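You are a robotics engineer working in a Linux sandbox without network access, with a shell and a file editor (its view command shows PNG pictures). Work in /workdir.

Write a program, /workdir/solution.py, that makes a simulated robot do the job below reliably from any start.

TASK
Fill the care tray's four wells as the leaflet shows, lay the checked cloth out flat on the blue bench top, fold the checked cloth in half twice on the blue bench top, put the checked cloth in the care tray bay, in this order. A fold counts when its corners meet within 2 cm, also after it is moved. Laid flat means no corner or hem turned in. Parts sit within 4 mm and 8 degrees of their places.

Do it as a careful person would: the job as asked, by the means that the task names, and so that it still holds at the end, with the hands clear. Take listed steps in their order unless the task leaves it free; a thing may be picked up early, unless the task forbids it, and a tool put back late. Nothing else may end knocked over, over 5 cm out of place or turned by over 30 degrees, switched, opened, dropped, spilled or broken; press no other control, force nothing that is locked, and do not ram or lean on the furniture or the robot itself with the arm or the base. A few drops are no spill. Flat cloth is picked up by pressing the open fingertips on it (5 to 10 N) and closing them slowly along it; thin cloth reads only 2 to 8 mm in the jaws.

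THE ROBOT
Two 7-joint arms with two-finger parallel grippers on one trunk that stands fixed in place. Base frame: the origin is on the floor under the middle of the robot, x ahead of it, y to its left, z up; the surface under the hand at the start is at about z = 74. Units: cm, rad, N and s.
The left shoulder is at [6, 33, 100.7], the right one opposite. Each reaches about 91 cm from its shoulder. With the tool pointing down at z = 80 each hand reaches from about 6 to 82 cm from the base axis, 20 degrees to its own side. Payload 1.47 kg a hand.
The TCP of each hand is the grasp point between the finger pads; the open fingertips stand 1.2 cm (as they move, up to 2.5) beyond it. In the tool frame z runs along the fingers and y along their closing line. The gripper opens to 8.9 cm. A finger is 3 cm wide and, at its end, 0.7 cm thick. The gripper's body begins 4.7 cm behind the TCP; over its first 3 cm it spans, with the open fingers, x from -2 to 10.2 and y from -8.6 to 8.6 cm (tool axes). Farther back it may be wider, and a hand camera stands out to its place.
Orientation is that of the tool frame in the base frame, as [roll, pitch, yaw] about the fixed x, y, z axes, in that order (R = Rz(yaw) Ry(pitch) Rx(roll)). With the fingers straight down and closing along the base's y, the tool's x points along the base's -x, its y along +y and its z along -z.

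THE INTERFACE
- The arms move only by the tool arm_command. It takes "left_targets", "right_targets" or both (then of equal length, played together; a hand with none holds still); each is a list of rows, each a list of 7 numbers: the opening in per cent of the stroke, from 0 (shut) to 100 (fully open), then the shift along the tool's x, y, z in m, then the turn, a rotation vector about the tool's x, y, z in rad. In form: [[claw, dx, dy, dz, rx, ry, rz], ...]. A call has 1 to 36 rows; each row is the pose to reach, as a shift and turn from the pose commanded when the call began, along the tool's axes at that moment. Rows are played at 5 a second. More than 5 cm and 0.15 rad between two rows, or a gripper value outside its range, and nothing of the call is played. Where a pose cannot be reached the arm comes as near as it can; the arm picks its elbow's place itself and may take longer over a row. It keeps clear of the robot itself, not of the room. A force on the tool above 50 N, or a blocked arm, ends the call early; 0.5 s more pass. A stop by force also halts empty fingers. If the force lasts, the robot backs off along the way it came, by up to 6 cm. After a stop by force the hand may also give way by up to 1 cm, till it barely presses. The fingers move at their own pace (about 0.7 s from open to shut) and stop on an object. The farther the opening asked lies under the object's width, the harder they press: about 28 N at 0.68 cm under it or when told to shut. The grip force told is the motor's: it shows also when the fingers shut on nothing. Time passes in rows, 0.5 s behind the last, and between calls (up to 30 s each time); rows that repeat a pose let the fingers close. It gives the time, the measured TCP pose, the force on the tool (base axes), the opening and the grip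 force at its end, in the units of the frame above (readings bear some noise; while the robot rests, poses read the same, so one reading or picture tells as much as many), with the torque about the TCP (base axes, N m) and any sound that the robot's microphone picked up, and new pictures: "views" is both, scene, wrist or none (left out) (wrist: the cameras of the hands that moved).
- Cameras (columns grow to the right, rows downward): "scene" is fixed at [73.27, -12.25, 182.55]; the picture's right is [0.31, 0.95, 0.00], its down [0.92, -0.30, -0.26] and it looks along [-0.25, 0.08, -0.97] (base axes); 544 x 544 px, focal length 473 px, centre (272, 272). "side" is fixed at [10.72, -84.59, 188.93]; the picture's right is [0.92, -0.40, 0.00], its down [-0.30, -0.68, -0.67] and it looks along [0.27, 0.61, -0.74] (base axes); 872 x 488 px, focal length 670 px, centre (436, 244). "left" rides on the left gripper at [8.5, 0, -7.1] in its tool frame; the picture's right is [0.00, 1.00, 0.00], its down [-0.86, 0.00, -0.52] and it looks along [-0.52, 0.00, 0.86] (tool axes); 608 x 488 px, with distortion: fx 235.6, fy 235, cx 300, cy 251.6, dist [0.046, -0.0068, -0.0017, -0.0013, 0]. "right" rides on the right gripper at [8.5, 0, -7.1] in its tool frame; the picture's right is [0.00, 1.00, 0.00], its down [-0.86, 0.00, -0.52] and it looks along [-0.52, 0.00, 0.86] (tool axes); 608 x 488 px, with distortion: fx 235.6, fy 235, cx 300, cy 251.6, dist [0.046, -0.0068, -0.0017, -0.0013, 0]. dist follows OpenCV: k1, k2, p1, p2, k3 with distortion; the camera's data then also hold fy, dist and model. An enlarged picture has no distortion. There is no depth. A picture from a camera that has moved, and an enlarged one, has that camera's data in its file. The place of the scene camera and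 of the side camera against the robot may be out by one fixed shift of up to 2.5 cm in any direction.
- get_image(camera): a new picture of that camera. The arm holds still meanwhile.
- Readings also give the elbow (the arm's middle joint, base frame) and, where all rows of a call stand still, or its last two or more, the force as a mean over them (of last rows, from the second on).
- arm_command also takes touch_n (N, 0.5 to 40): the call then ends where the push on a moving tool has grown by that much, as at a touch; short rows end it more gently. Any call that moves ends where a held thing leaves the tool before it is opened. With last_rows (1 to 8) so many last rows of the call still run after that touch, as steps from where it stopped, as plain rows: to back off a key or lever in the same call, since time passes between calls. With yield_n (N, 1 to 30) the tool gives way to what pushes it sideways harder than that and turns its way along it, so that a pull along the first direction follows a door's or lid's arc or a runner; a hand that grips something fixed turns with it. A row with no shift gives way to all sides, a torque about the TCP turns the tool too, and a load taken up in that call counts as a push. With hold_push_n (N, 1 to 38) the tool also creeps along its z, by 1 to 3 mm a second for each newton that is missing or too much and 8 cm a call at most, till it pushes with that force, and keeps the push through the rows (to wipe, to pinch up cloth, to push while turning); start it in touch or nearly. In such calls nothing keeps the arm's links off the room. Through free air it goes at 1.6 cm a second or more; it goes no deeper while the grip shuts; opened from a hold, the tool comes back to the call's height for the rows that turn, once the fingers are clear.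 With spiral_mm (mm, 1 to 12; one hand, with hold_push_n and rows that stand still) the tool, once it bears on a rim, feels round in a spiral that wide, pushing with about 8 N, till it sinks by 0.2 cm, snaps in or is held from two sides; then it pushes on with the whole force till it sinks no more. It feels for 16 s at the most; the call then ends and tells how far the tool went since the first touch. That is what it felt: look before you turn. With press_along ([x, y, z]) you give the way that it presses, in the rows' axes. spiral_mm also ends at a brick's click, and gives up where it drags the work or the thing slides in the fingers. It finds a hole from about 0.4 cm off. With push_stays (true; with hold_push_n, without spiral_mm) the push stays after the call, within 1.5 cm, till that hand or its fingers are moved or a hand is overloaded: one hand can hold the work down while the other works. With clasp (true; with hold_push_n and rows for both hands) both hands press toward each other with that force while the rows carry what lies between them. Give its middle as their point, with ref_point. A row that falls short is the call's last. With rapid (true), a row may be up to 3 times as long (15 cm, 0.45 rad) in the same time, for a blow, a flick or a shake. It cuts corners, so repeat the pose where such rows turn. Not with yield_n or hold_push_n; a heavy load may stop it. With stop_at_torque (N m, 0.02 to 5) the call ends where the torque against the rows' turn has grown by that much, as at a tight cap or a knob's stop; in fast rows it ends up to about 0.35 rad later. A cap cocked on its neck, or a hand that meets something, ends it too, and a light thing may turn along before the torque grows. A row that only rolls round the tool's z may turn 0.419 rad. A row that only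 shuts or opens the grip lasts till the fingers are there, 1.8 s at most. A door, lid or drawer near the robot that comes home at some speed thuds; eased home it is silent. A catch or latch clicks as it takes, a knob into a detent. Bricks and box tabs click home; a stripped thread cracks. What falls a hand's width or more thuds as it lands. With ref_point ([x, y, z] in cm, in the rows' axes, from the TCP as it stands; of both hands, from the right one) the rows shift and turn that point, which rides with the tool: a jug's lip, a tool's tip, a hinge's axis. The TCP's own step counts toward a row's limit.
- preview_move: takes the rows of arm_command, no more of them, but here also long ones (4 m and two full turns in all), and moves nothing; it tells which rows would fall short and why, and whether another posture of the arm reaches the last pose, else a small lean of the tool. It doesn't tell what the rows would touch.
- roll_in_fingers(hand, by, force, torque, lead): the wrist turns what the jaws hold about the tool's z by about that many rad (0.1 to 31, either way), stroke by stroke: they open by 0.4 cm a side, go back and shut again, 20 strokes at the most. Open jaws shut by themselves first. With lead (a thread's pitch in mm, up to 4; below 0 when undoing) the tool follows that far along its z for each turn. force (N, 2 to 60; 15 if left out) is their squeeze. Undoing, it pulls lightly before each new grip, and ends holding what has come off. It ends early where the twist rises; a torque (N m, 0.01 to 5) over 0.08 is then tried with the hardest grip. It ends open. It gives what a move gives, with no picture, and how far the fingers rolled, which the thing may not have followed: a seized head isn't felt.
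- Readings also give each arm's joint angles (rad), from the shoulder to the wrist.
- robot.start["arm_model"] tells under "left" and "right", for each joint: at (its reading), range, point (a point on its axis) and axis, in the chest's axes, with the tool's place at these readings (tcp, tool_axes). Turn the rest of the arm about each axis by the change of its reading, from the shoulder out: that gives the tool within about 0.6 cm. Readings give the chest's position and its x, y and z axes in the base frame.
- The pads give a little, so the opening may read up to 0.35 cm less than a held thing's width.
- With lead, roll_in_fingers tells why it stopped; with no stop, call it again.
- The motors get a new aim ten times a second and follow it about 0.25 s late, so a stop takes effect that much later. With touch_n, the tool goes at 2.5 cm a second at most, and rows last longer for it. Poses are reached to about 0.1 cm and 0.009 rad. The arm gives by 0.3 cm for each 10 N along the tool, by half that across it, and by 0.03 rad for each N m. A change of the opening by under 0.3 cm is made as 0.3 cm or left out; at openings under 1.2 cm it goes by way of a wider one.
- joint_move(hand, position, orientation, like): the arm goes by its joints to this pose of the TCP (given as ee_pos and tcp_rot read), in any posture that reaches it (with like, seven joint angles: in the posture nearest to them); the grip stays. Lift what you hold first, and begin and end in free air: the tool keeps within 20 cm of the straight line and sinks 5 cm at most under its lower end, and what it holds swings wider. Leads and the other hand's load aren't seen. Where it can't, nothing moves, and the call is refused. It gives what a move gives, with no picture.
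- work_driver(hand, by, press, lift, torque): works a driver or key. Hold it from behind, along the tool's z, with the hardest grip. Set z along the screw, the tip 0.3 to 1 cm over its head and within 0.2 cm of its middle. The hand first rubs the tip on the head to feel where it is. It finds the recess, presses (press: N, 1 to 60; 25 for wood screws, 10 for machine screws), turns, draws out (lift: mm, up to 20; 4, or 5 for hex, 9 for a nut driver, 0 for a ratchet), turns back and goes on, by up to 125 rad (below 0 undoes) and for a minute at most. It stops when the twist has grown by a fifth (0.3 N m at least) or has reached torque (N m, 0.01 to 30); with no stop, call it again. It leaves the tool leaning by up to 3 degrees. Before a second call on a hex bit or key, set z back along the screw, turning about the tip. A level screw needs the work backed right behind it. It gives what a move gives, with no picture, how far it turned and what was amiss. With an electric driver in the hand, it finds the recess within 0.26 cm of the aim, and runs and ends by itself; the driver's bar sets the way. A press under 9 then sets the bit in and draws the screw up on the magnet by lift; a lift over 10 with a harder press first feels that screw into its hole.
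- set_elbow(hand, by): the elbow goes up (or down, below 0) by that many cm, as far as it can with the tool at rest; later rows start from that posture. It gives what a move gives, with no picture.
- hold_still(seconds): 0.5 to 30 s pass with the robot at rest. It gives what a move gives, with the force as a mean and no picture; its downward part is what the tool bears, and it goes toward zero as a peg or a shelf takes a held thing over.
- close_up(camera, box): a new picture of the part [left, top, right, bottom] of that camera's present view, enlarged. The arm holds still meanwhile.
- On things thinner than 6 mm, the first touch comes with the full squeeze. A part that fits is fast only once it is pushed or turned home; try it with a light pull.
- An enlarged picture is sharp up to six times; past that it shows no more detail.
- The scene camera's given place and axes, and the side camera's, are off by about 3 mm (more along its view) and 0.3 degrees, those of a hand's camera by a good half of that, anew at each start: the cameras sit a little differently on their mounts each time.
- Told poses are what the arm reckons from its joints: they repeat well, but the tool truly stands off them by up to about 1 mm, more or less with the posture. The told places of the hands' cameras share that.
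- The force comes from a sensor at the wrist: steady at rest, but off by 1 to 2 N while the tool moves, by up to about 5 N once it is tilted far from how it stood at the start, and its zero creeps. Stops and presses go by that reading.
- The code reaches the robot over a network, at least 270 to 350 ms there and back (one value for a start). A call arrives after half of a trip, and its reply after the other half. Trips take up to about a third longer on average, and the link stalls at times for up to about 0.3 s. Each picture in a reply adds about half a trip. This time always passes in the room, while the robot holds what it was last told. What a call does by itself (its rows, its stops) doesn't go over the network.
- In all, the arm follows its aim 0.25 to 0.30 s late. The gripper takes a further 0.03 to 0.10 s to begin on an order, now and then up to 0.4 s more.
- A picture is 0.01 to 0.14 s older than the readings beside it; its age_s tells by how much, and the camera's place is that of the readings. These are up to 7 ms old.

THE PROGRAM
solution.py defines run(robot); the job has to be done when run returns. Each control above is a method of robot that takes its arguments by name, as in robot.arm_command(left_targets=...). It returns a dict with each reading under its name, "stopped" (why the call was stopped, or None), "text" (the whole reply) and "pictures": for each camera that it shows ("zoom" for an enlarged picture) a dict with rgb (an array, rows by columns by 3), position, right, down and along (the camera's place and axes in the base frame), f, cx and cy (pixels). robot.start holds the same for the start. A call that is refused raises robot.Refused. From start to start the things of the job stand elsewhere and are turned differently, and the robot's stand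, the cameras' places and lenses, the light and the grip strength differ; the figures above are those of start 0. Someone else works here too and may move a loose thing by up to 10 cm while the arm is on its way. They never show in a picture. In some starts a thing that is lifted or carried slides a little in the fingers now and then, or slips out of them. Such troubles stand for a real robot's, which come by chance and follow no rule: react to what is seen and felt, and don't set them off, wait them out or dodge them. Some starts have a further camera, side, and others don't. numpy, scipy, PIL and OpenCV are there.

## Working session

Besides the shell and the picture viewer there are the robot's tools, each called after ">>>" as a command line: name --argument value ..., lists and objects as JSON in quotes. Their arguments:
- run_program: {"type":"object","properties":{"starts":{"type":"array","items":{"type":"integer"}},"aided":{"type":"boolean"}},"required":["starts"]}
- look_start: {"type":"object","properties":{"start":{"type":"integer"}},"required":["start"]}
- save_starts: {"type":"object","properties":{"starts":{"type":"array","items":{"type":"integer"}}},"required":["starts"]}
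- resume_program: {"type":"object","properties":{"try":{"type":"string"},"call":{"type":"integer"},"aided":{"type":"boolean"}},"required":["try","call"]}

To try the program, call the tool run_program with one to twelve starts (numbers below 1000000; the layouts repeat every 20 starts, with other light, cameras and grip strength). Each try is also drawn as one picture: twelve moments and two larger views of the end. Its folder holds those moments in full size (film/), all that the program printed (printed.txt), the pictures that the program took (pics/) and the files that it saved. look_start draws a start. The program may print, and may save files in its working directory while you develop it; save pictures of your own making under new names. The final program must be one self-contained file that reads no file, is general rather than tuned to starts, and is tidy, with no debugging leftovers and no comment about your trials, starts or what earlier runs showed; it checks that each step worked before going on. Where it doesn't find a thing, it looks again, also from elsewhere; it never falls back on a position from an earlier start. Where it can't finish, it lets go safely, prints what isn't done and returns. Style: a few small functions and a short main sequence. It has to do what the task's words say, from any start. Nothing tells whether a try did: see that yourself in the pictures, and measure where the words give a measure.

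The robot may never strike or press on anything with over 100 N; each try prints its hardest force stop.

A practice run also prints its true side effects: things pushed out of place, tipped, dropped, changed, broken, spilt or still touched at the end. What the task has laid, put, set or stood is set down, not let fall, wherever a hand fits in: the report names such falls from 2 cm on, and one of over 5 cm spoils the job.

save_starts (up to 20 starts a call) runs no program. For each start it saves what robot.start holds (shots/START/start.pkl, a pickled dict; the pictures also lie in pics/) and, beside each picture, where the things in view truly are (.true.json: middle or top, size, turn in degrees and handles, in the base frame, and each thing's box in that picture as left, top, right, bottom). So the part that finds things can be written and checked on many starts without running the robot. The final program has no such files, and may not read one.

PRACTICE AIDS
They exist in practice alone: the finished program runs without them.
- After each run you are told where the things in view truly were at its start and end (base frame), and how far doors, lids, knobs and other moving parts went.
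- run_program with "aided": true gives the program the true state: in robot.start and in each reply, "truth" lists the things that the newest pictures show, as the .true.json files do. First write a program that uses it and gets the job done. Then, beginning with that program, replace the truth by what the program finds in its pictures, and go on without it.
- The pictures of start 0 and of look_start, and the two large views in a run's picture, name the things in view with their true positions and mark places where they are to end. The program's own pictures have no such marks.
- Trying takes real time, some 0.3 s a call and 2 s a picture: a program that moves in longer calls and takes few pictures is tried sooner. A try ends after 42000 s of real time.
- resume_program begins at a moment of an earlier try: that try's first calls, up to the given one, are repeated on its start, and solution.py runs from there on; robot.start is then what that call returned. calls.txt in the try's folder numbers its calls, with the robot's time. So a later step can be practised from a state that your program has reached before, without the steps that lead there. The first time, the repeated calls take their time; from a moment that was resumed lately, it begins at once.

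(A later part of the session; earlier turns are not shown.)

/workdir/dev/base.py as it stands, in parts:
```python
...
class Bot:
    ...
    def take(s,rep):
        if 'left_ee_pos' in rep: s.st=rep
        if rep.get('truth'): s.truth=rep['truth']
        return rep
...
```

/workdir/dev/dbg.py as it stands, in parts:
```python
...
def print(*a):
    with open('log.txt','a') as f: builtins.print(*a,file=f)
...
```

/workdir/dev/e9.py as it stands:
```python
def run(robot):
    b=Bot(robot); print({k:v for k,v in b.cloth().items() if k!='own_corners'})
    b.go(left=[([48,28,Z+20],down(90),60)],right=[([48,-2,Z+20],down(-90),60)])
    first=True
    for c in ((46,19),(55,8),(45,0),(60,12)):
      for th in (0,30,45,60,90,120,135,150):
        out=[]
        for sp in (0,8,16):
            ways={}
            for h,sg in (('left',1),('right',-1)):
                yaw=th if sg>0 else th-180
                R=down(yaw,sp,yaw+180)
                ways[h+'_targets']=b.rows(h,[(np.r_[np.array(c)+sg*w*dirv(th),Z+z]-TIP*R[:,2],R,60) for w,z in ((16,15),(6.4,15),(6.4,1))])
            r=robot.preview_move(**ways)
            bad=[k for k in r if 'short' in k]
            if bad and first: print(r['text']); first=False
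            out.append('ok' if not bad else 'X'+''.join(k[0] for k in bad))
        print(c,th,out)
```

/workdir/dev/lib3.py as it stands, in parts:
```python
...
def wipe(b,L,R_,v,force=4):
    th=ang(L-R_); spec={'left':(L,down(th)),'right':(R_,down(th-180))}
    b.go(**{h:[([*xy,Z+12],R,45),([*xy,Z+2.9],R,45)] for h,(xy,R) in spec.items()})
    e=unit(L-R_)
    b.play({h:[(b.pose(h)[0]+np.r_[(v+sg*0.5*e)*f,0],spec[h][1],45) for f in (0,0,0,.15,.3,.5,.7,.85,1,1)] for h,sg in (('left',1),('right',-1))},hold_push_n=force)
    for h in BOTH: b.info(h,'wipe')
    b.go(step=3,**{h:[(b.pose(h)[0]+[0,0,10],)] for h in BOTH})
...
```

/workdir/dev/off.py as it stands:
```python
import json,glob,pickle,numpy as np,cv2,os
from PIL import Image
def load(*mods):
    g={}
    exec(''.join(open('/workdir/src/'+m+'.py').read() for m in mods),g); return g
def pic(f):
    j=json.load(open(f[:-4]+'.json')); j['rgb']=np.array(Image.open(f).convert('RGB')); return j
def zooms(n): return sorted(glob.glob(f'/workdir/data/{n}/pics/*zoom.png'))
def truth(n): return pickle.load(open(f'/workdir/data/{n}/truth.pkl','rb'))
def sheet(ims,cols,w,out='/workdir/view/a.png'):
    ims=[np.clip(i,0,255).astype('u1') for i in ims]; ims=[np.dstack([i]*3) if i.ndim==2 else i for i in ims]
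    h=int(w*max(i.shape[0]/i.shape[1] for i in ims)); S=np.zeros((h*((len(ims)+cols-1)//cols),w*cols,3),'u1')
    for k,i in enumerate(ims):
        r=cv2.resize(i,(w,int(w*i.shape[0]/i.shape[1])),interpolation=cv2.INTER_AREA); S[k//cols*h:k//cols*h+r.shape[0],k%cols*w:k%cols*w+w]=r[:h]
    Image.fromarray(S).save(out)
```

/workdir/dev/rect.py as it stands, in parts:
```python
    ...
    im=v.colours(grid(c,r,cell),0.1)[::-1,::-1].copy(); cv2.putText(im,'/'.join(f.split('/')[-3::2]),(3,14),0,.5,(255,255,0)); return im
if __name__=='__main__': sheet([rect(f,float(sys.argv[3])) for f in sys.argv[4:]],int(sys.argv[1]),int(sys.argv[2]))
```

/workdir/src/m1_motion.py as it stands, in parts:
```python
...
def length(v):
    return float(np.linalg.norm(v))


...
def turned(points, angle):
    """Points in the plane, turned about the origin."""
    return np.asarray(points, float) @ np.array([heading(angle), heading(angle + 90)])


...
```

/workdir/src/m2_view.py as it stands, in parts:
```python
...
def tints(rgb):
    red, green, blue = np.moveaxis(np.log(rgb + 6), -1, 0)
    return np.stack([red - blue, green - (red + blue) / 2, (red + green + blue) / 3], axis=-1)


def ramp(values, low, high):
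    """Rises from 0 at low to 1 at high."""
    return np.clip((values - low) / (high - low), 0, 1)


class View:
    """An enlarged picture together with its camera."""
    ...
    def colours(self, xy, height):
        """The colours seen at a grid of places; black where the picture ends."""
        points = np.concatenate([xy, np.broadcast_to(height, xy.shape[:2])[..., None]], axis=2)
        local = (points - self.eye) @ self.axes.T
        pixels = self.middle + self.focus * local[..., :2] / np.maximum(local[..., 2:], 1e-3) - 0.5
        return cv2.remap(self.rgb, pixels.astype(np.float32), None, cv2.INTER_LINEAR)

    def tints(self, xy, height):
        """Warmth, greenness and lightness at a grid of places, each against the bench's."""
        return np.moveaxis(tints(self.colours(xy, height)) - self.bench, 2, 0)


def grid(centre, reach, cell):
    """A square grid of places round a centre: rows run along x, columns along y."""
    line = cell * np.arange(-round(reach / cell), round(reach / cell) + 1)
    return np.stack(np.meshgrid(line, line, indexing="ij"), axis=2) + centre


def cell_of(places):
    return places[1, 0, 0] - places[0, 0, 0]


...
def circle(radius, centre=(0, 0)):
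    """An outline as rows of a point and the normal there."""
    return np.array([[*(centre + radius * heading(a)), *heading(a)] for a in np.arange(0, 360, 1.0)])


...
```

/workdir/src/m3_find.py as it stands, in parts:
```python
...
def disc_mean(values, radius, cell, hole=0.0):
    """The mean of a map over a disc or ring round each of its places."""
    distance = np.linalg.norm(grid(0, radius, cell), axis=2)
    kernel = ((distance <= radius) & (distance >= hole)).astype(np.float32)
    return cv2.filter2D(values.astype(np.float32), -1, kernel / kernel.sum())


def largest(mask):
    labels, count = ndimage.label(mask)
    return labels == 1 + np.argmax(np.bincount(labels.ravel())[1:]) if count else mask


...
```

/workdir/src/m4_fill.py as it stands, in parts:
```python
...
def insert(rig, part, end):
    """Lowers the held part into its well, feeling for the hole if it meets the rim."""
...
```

View /workdir/view/a.png

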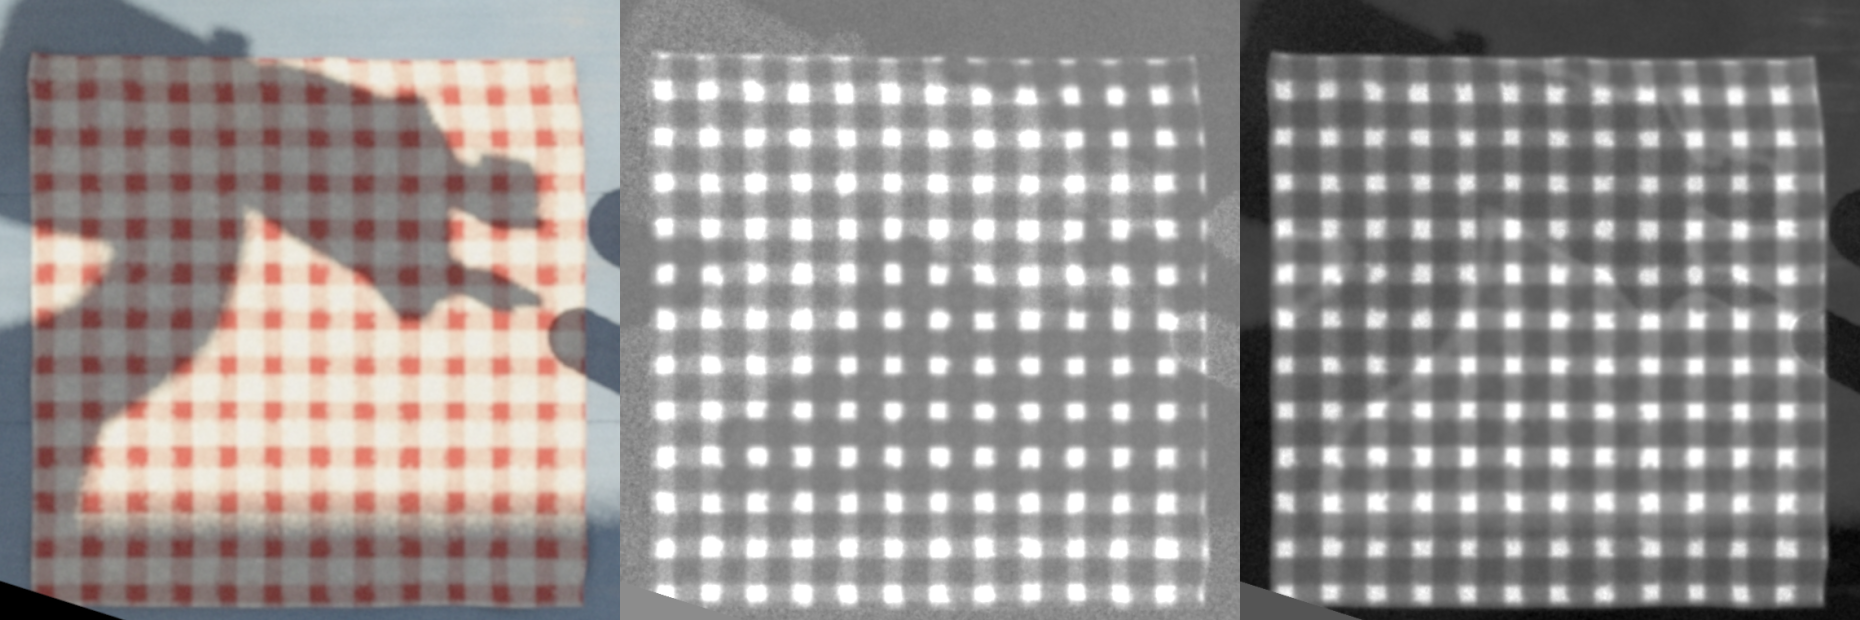

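```bash
cd /workdir
cat > dev/t_mask.py <<'E'
import sys; sys.path.insert(0,'/workdir/dev')
from off import *
g=load('m0_head','m1_motion','m2_view','m3_find'); globals().update(g)
ims=[]
for n in range(20):
    T=truth(n); v=View(pic(zooms(n)[1])); c=np.array(T['checked cloth']['centre'][:2])
    P=grid(c,20,0.1); w,gr,l=[cv2.GaussianBlur(a,(0,0),1) for a in v.tints(P,0.3)]
    f=w-0.2*l-1.0*gr
    ims.append(np.dstack([128+f*300,128+np.clip(f,-1,0.14)*300,128+np.clip(f,-1,0.07)*300])[::-1,::-1])
sheet(ims,5,340)
E
python3 dev/t_mask.py; grep -rh -m2 -A2 "preview" runs/02[12]*/printed.txt runs/02[12]*/log.txt 2>/dev/null | head; grep -n "preview" -r dev/*.py | head -5
```

```text
dev/dbg.py:18:    if sh and control!='preview_move': print('   SHORT',sh)
dev/e9.py:14:            r=robot.preview_move(**ways)
```

View /workdir/view/a.png

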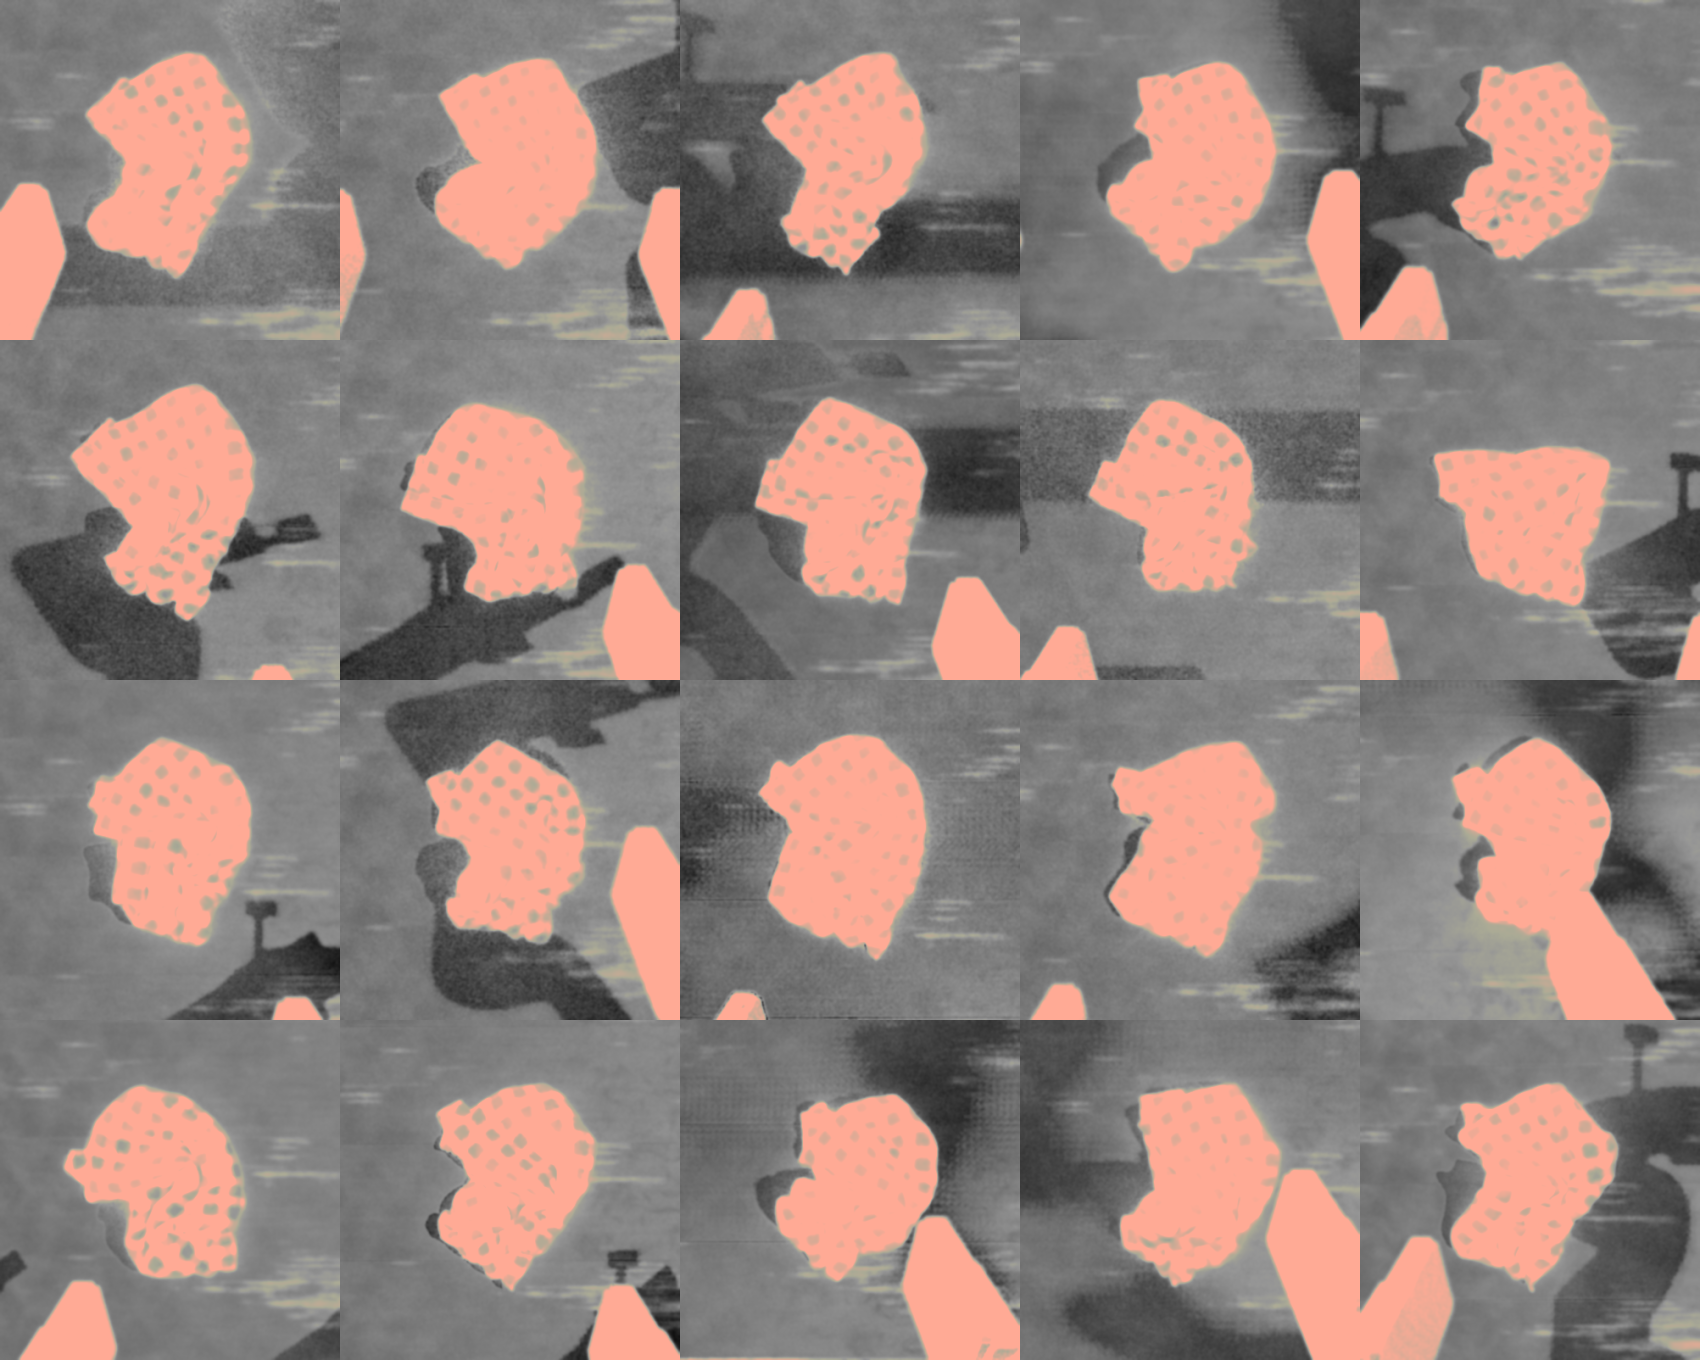

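```bash
cd /workdir; python3 - <<'E'
import sys; sys.path.insert(0,'/workdir/dev')
from off import *
print([(n,*[int(round(a)) for a in truth(n)['blue bench top'].get('centre',truth(n)['blue bench top'].get('top'))[:2]]) for n in range(20)])
E
sed -n 1,30p dev/e9.py; cat runs/02[1-4]*/printed.txt | cut -c1-420 | grep -i -m6 -E "short|preview|row"
cat > src/m5_cloth.py <<'E'


# ---------------------------------------------------------------- seeing the cloth

CLOTH = 33.4         # the length of a hem
CHECK = CLOTH / 12   # from one red check to the next
FIRST_CHECK = 0.85   # from two of the hems to the first red check; from the other two it is half a period more
TRACE = 0.25         # between the points of an outline

# A place on a hem: the directions along the hem and into the cloth, the kinds (+1 or -1) of that hem and, at a
# corner, of the hem that runs inward, and how sure all this is.
Hold = namedtuple("Hold", "xy along inward kind side sure")


class Cloth:
    """The cloth's outline and checks, as one picture shows them."""

    def __init__(self, view, places, allowed):
        warm, green, light = (cv2.GaussianBlur(tint, (0, 0), 1) for tint in view.tints(places, 0.2))
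        self.origin, self.cell = places[0, 0], cell_of(places)
        self.red = (warm / 4 - green).astype(np.float32)
        checked = disc_mean(allowed & (green < -0.17) & (light > -2.2), 2.7, self.cell) > 0.005
        mask = allowed & checked & (warm - 0.15 * light - green > 0.2)
        small = cv2.getStructuringElement(cv2.MORPH_ELLIPSE, (5, 5))
        mask = cv2.morphologyEx(mask.astype(np.uint8), cv2.MORPH_CLOSE, small)
        mask = cv2.morphologyEx(ndimage.binary_fill_holes(mask).astype(np.uint8), cv2.MORPH_OPEN, small)
        self.mask = largest(mask > 0)
        self.area = self.mask.sum() * self.cell ** 2
        if self.area > 50:
            self.centre = places[self.mask].mean(0)
            rim = max(cv2.findContours(self.mask.astype(np.uint8), cv2.RETR_EXTERNAL, cv2.CHAIN_APPROX_NONE)[0], key=len)
            rim = ndimage.gaussian_filter1d(places[rim[:, 0, 1], rim[:, 0, 0]], 2, axis=0, mode="wrap")
            run = np.r_[0, np.cumsum(np.linalg.norm(np.diff(rim, axis=0), axis=1))]
            self.outline = np.c_[tuple(np.interp(np.arange(0, run[-1], TRACE), run, values) for values in rim.T)]

    def stretch(self, index, start, end):
        """The outline from so many cm past one of its points to so many."""
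        steps = np.round(np.linspace(start, end, round(abs(end - start) / TRACE) + 1) / TRACE).astype(int)
        return self.outline.take(index + steps, axis=0, mode="wrap")

    def hem_match(self, origin, along, inward, depth):
        """Near +1 or -1 if the checks lie as they do beside a hem of that kind, else near 0."""
        ahead, deep = np.meshgrid(0.2 + np.arange(0, 2, 1 / 16) * CHECK, 0.2 + np.arange(0, depth, 1 / 16) * CHECK)
        cells = (origin + ahead[..., None] * along + deep[..., None] * inward - self.origin) / self.cell
        red = cv2.remap(self.red, cells[..., ::-1].astype(np.float32), None, cv2.INTER_LINEAR)
        return float(np.mean(red * np.cos(2 * np.pi * (deep - FIRST_CHECK) / CHECK)) / (0.42 * red.std() + 0.002))

    def tips(self, span=3):
        """The outline's sharp points: their index and the angle there."""
        before, after = (np.roll(self.outline, round(way * span / TRACE), axis=0) - self.outline for way in (1, -1))
        angles = np.degrees(np.arctan2(cross(after, before), (after * before).sum(1))) % 360
        sharp = (angles == ndimage.minimum_filter1d(angles, round(span / TRACE), mode="wrap")) & (angles < 135)
        return [(index, angles[index]) for index in np.flatnonzero(sharp)]

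    def corner(self, index):
        """The two holds at a sharp point of the outline, one for each of its hems."""
        (a, first), (b, second) = (line_through(self.stretch(index, way * 0.75, way * 4)) for way in (1, -1))
        xy = self.outline[index]
        if cross(first, second) > 0.5:
            xy = a + first * cross(b - a, second) / cross(first, second)
        one, other = self.hem_match(xy, first, second, 2), self.hem_match(xy, second, first, 2)
        sure = min(abs(one), abs(other), 1) * ramp(abs(first @ second), 0.6, 0.25) * ramp(length(xy - self.outline[index]), 1.4, 0.7)
        return (Hold(xy, first, second, np.sign(one), np.sign(other), sure),
                Hold(xy, second, first, np.sign(other), np.sign(one), sure))

    def hem_end(self, index, way, kind):
        """Follows a hem from a corner. The farthest hold on it, and how far along that is."""
        found = None, 0
        for run in np.arange(4, CLOTH - 3):
            middle, along = line_through(self.stretch(index, way * (run - CHECK), way * (run + CHECK)))
            inward = turned(along, 90 * way)
            match = kind * self.hem_match(middle - CHECK * along, along, inward, 1)
            if match > 0.6:
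                found = Hold(middle, -along, inward, kind, 0, min(match, 1)), run
            elif run > found[1] + 4:
                break
        return found


def cross(a, b):
    return a[..., 0] * b[..., 1] - a[..., 1] * b[..., 0]


def line_through(points):
    """The middle of some points, and the direction in which they run."""
    middle = points.mean(0)
    along = np.linalg.svd(points - middle)[2][0]
    return middle, along * np.sign(along @ (points[-1] - points[0]) + 1e-9)
E
cat > dev/t_cloth.py <<'E'
import sys; sys.path.insert(0,'/workdir/dev')
from off import *
g=load('m0_head','m1_motion','m2_view','m3_find','m5_cloth'); globals().update(g)
def draw(v,c,r,tag,true=None,allowed=None):
    P=grid(c,r,0.1); cl=Cloth(v,P,np.ones(P.shape[:2],bool) if allowed is None else allowed(P))
    im=(255*(v.colours(P,0.2)/255)**0.7)[::-1,::-1].astype('u1').copy()
    px=lambda p:(int((c[1]+r-p[1])*10),int((c[0]+r-p[0])*10))
    cv2.putText(im,tag+' %d%%'%(cl.area/CLOTH**2*100),(3,16),0,.6,(255,255,0),2)
    if cl.area<=50: return im
    cv2.polylines(im,[np.array([px(p) for p in cl.outline])],True,(0,255,0),1)
    for k in true if true is not None else []: cv2.circle(im,px(k),6,(255,0,255),2)
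    for i,a in cl.tips():
        hs=cl.corner(i); h=hs[0]; col=(255,255,0) if h.sure>0.5 else (0,0,0)
        cv2.putText(im,'%.1f%s%s'%(h.sure,'-+'[int(h.kind>0)],'-+'[int(h.side>0)]),(px(h.xy)[0]-20,px(h.xy)[1]-6),0,.55,col,2)
        if h.sure>0.5:
            for way,hh in zip((1,-1),hs):
                e,run=cl.hem_end(i,way,hh.kind)
                if e: cv2.line(im,px(hh.xy+.5*hh.inward),px(e.xy+.5*e.inward),(0,255,255),2)
    return im
def centre_of(v):
    d=v.axes.T@np.r_[(np.array(v.rgb.shape[1::-1])/2-v.middle)/v.focus,1]; return v.eye[:2]+d[:2]*v.eye[2]/-d[2]
if __name__=='__main__':
    ims=[]
    for f in '005_start0/pics/027 006_start0/pics/049 008_start0/pics/088 009_start0/pics/114 017_start0/pics/108 017_start0/pics/151 017_start0/pics/192 018_start0/pics/110 018_start0/pics/117 025_start0/pics/138'.split():
        v=View(pic(f'/workdir/runs/{f}_zoom.png')); ims.append(draw(v,centre_of(v),26,f[:3]))
    for n in range(10):
        T=truth(n); v=View(pic(zooms(n)[1])); ims.append(draw(v,np.array(T['checked cloth']['centre'][:2]),20,str(n),T['checked cloth']['own_corners']))
    sheet(ims,5,370)
E
python3 dev/t_cloth.py
```

```text
[(0, 53, 5), (1, 53, 5), (2, 63, 10), (3, 58, 0), (4, 68, 10), (5, 68, -10), (6, 58, 0), (7, 58, 0), (8, 73, 0), (9, 68, 5), (10, 68, -5), (11, 53, 0), (12, 63, 10), (13, 68, 10), (14, 58, -5), (15, 68, 10), (16, 68, -5), (17, 63, 0), (18, 53, -10), (19, 58, 10)]
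def run(robot):
    b=Bot(robot); print({k:v for k,v in b.cloth().items() if k!='own_corners'})
    b.go(left=[([48,28,Z+20],down(90),60)],right=[([48,-2,Z+20],down(-90),60)])
    first=True
    for c in ((46,19),(55,8),(45,0),(60,12)):
      for th in (0,30,45,60,90,120,135,150):
        out=[]
        for sp in (0,8,16):
            ways={}
            for h,sg in (('left',1),('right',-1)):
                yaw=th if sg>0 else th-180
                R=down(yaw,sp,yaw+180)
                ways[h+'_targets']=b.rows(h,[(np.r_[np.array(c)+sg*w*dirv(th),Z+z]-TIP*R[:,2],R,60) for w,z in ((16,15),(6.4,15),(6.4,1))])
            r=robot.preview_move(**ways)
            bad=[k for k in r if 'short' in k]
            if bad and first: print(r['text']); first=False
            out.append('ok' if not bad else 'X'+''.join(k[0] for k in bad))
        print(c,th,out)
right hand would fall short: row 1, 2, 3 (row 1: joint 7 at its end (1 is at the shoulder); short by 6.4 cm and 0.349 rad; another posture of the arm reaches the last pose)
top short
```

View /workdir/view/a.png

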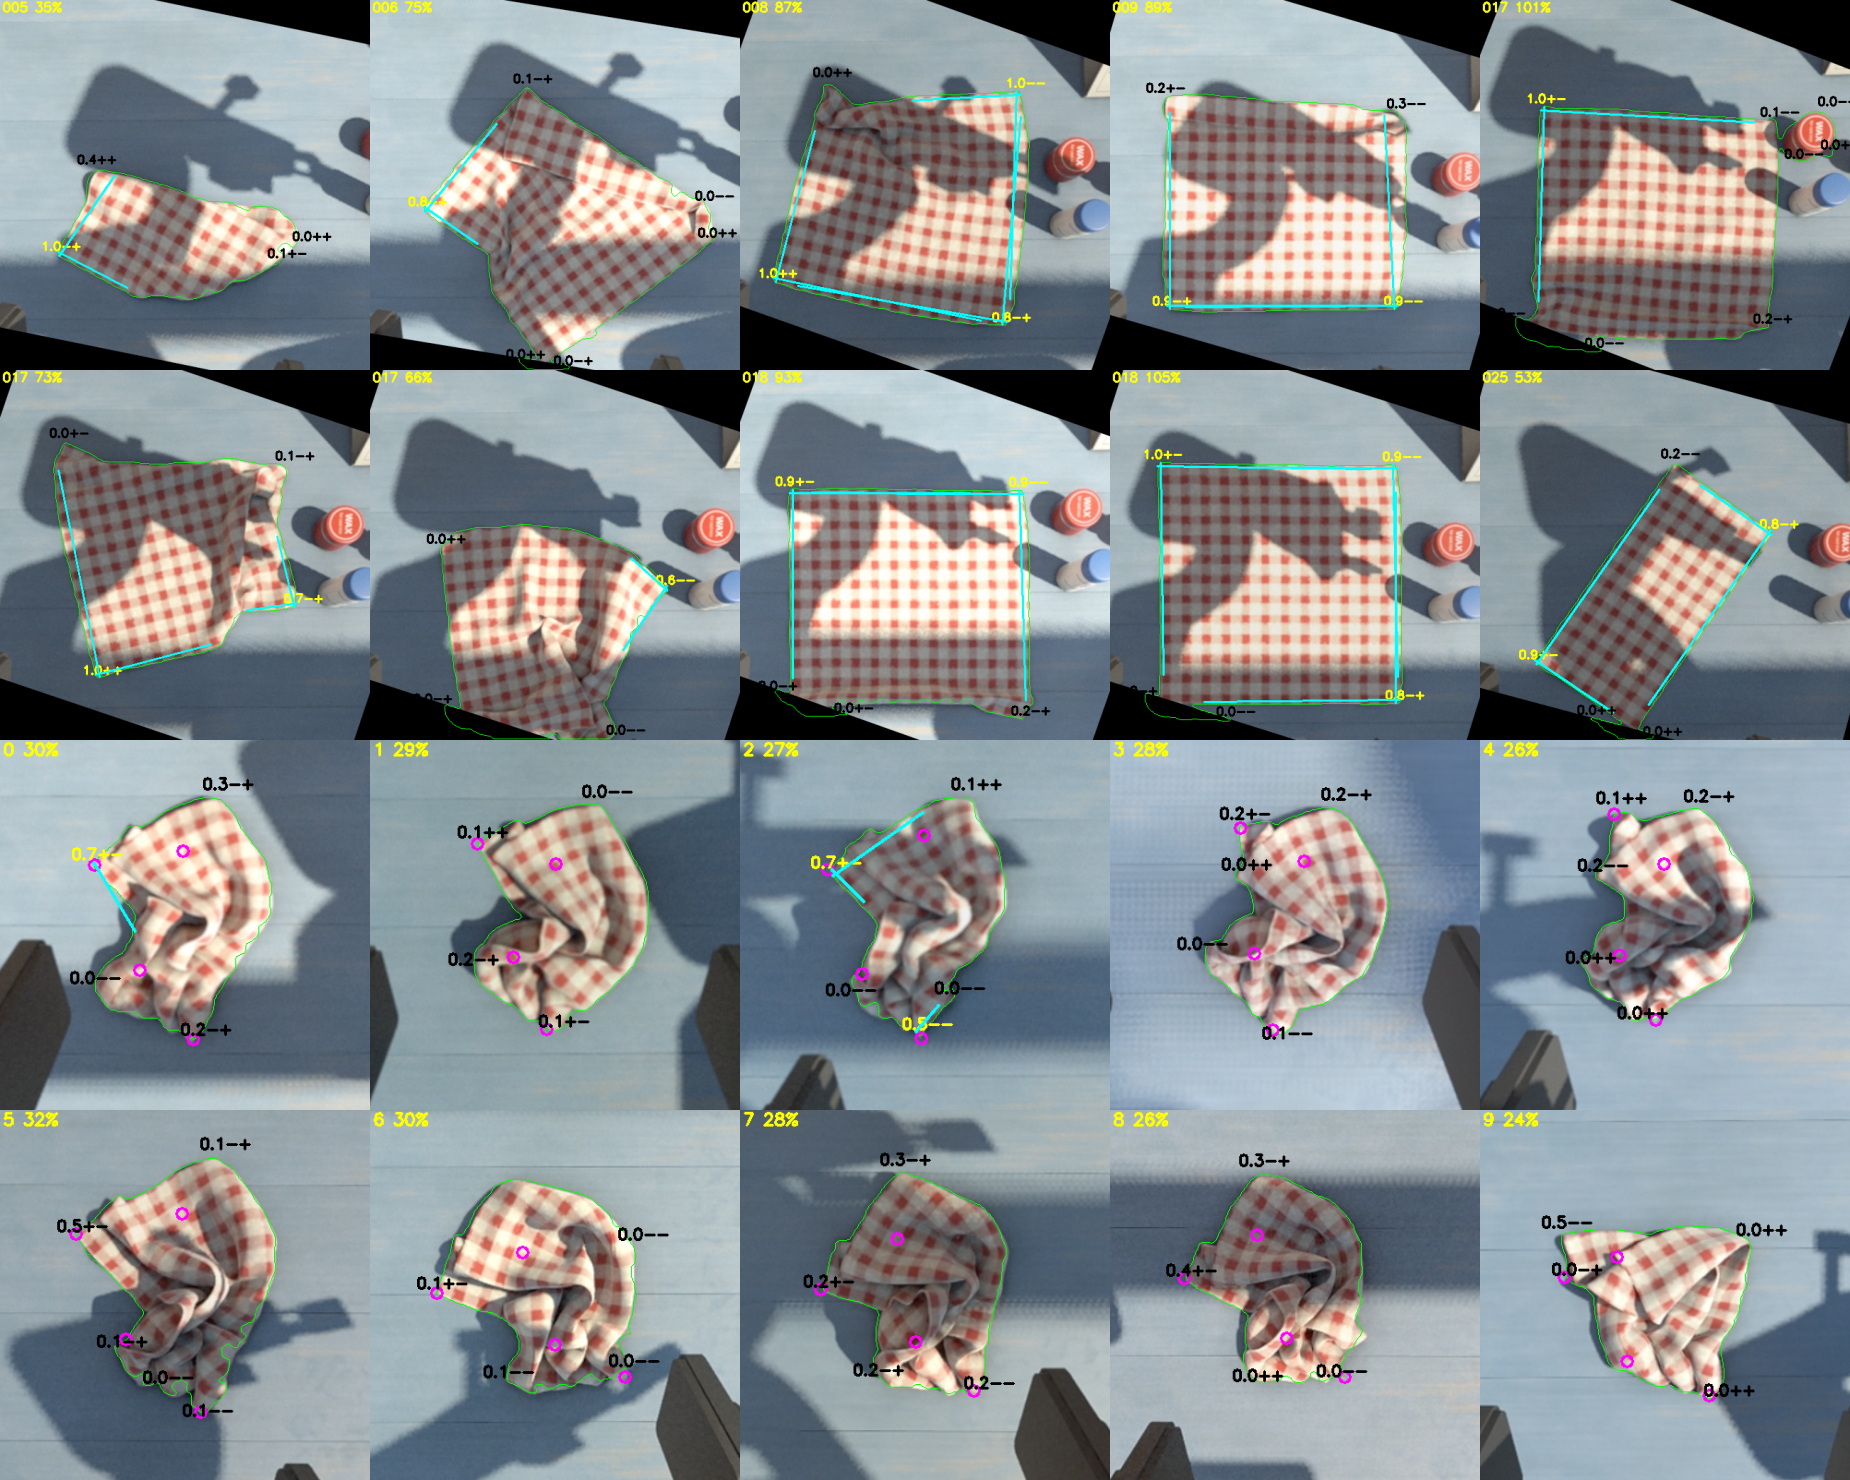

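```bash
cd /workdir; python3 - <<'E'
p='src/m5_cloth.py'; s=open(p).read()
a=s.index('        checked = disc_mean'); b=s.index('        self.area =')
s=s[:a]+'''        self.mask = cloth_mask(warm, green, light, allowed & (view.colours(places, 0.2).max(2) > 0), self.cell)
'''+s[b:]
s=s.replace('''class Cloth:''','''def cloth_mask(warm, green, light, allowed, cell):
    """The cloth among the allowed places. Its pale checks are told from worn paint by the edges round them."""
    allowed = ndimage.binary_erosion(allowed, iterations=3)
    allowed &= disc_mean(allowed & (green < -0.17) & (light > -2.2), 2.7, cell) > 0.005
    unlike_bench = warm - 0.15 * light - green
    marks = np.zeros(allowed.shape, np.int32)
    marks[ndimage.binary_erosion(~allowed | (unlike_bench < 0.08), border_value=1)] = 1
    marks[ndimage.binary_erosion(allowed & (unlike_bench > 0.33), iterations=2)] = 2
    tones = np.dstack([np.minimum(unlike_bench, 0.45), 0.4 * light, 0 * light])
    cv2.watershed(np.clip(128 + 150 * tones, 0, 255).astype(np.uint8), marks)
    mask = ndimage.binary_fill_holes(disc_mean(marks == 2, 0.3, cell) > 0.4)
    return largest(mask)


class Cloth:''')
open(p,'w').write(s)
E
sed -i 's/for n in range(10):/for n in (0,2,3,4,5,6,11,14,16,19):/' dev/t_cloth.py; python3 dev/t_cloth.py
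```

```text
(no output)
```

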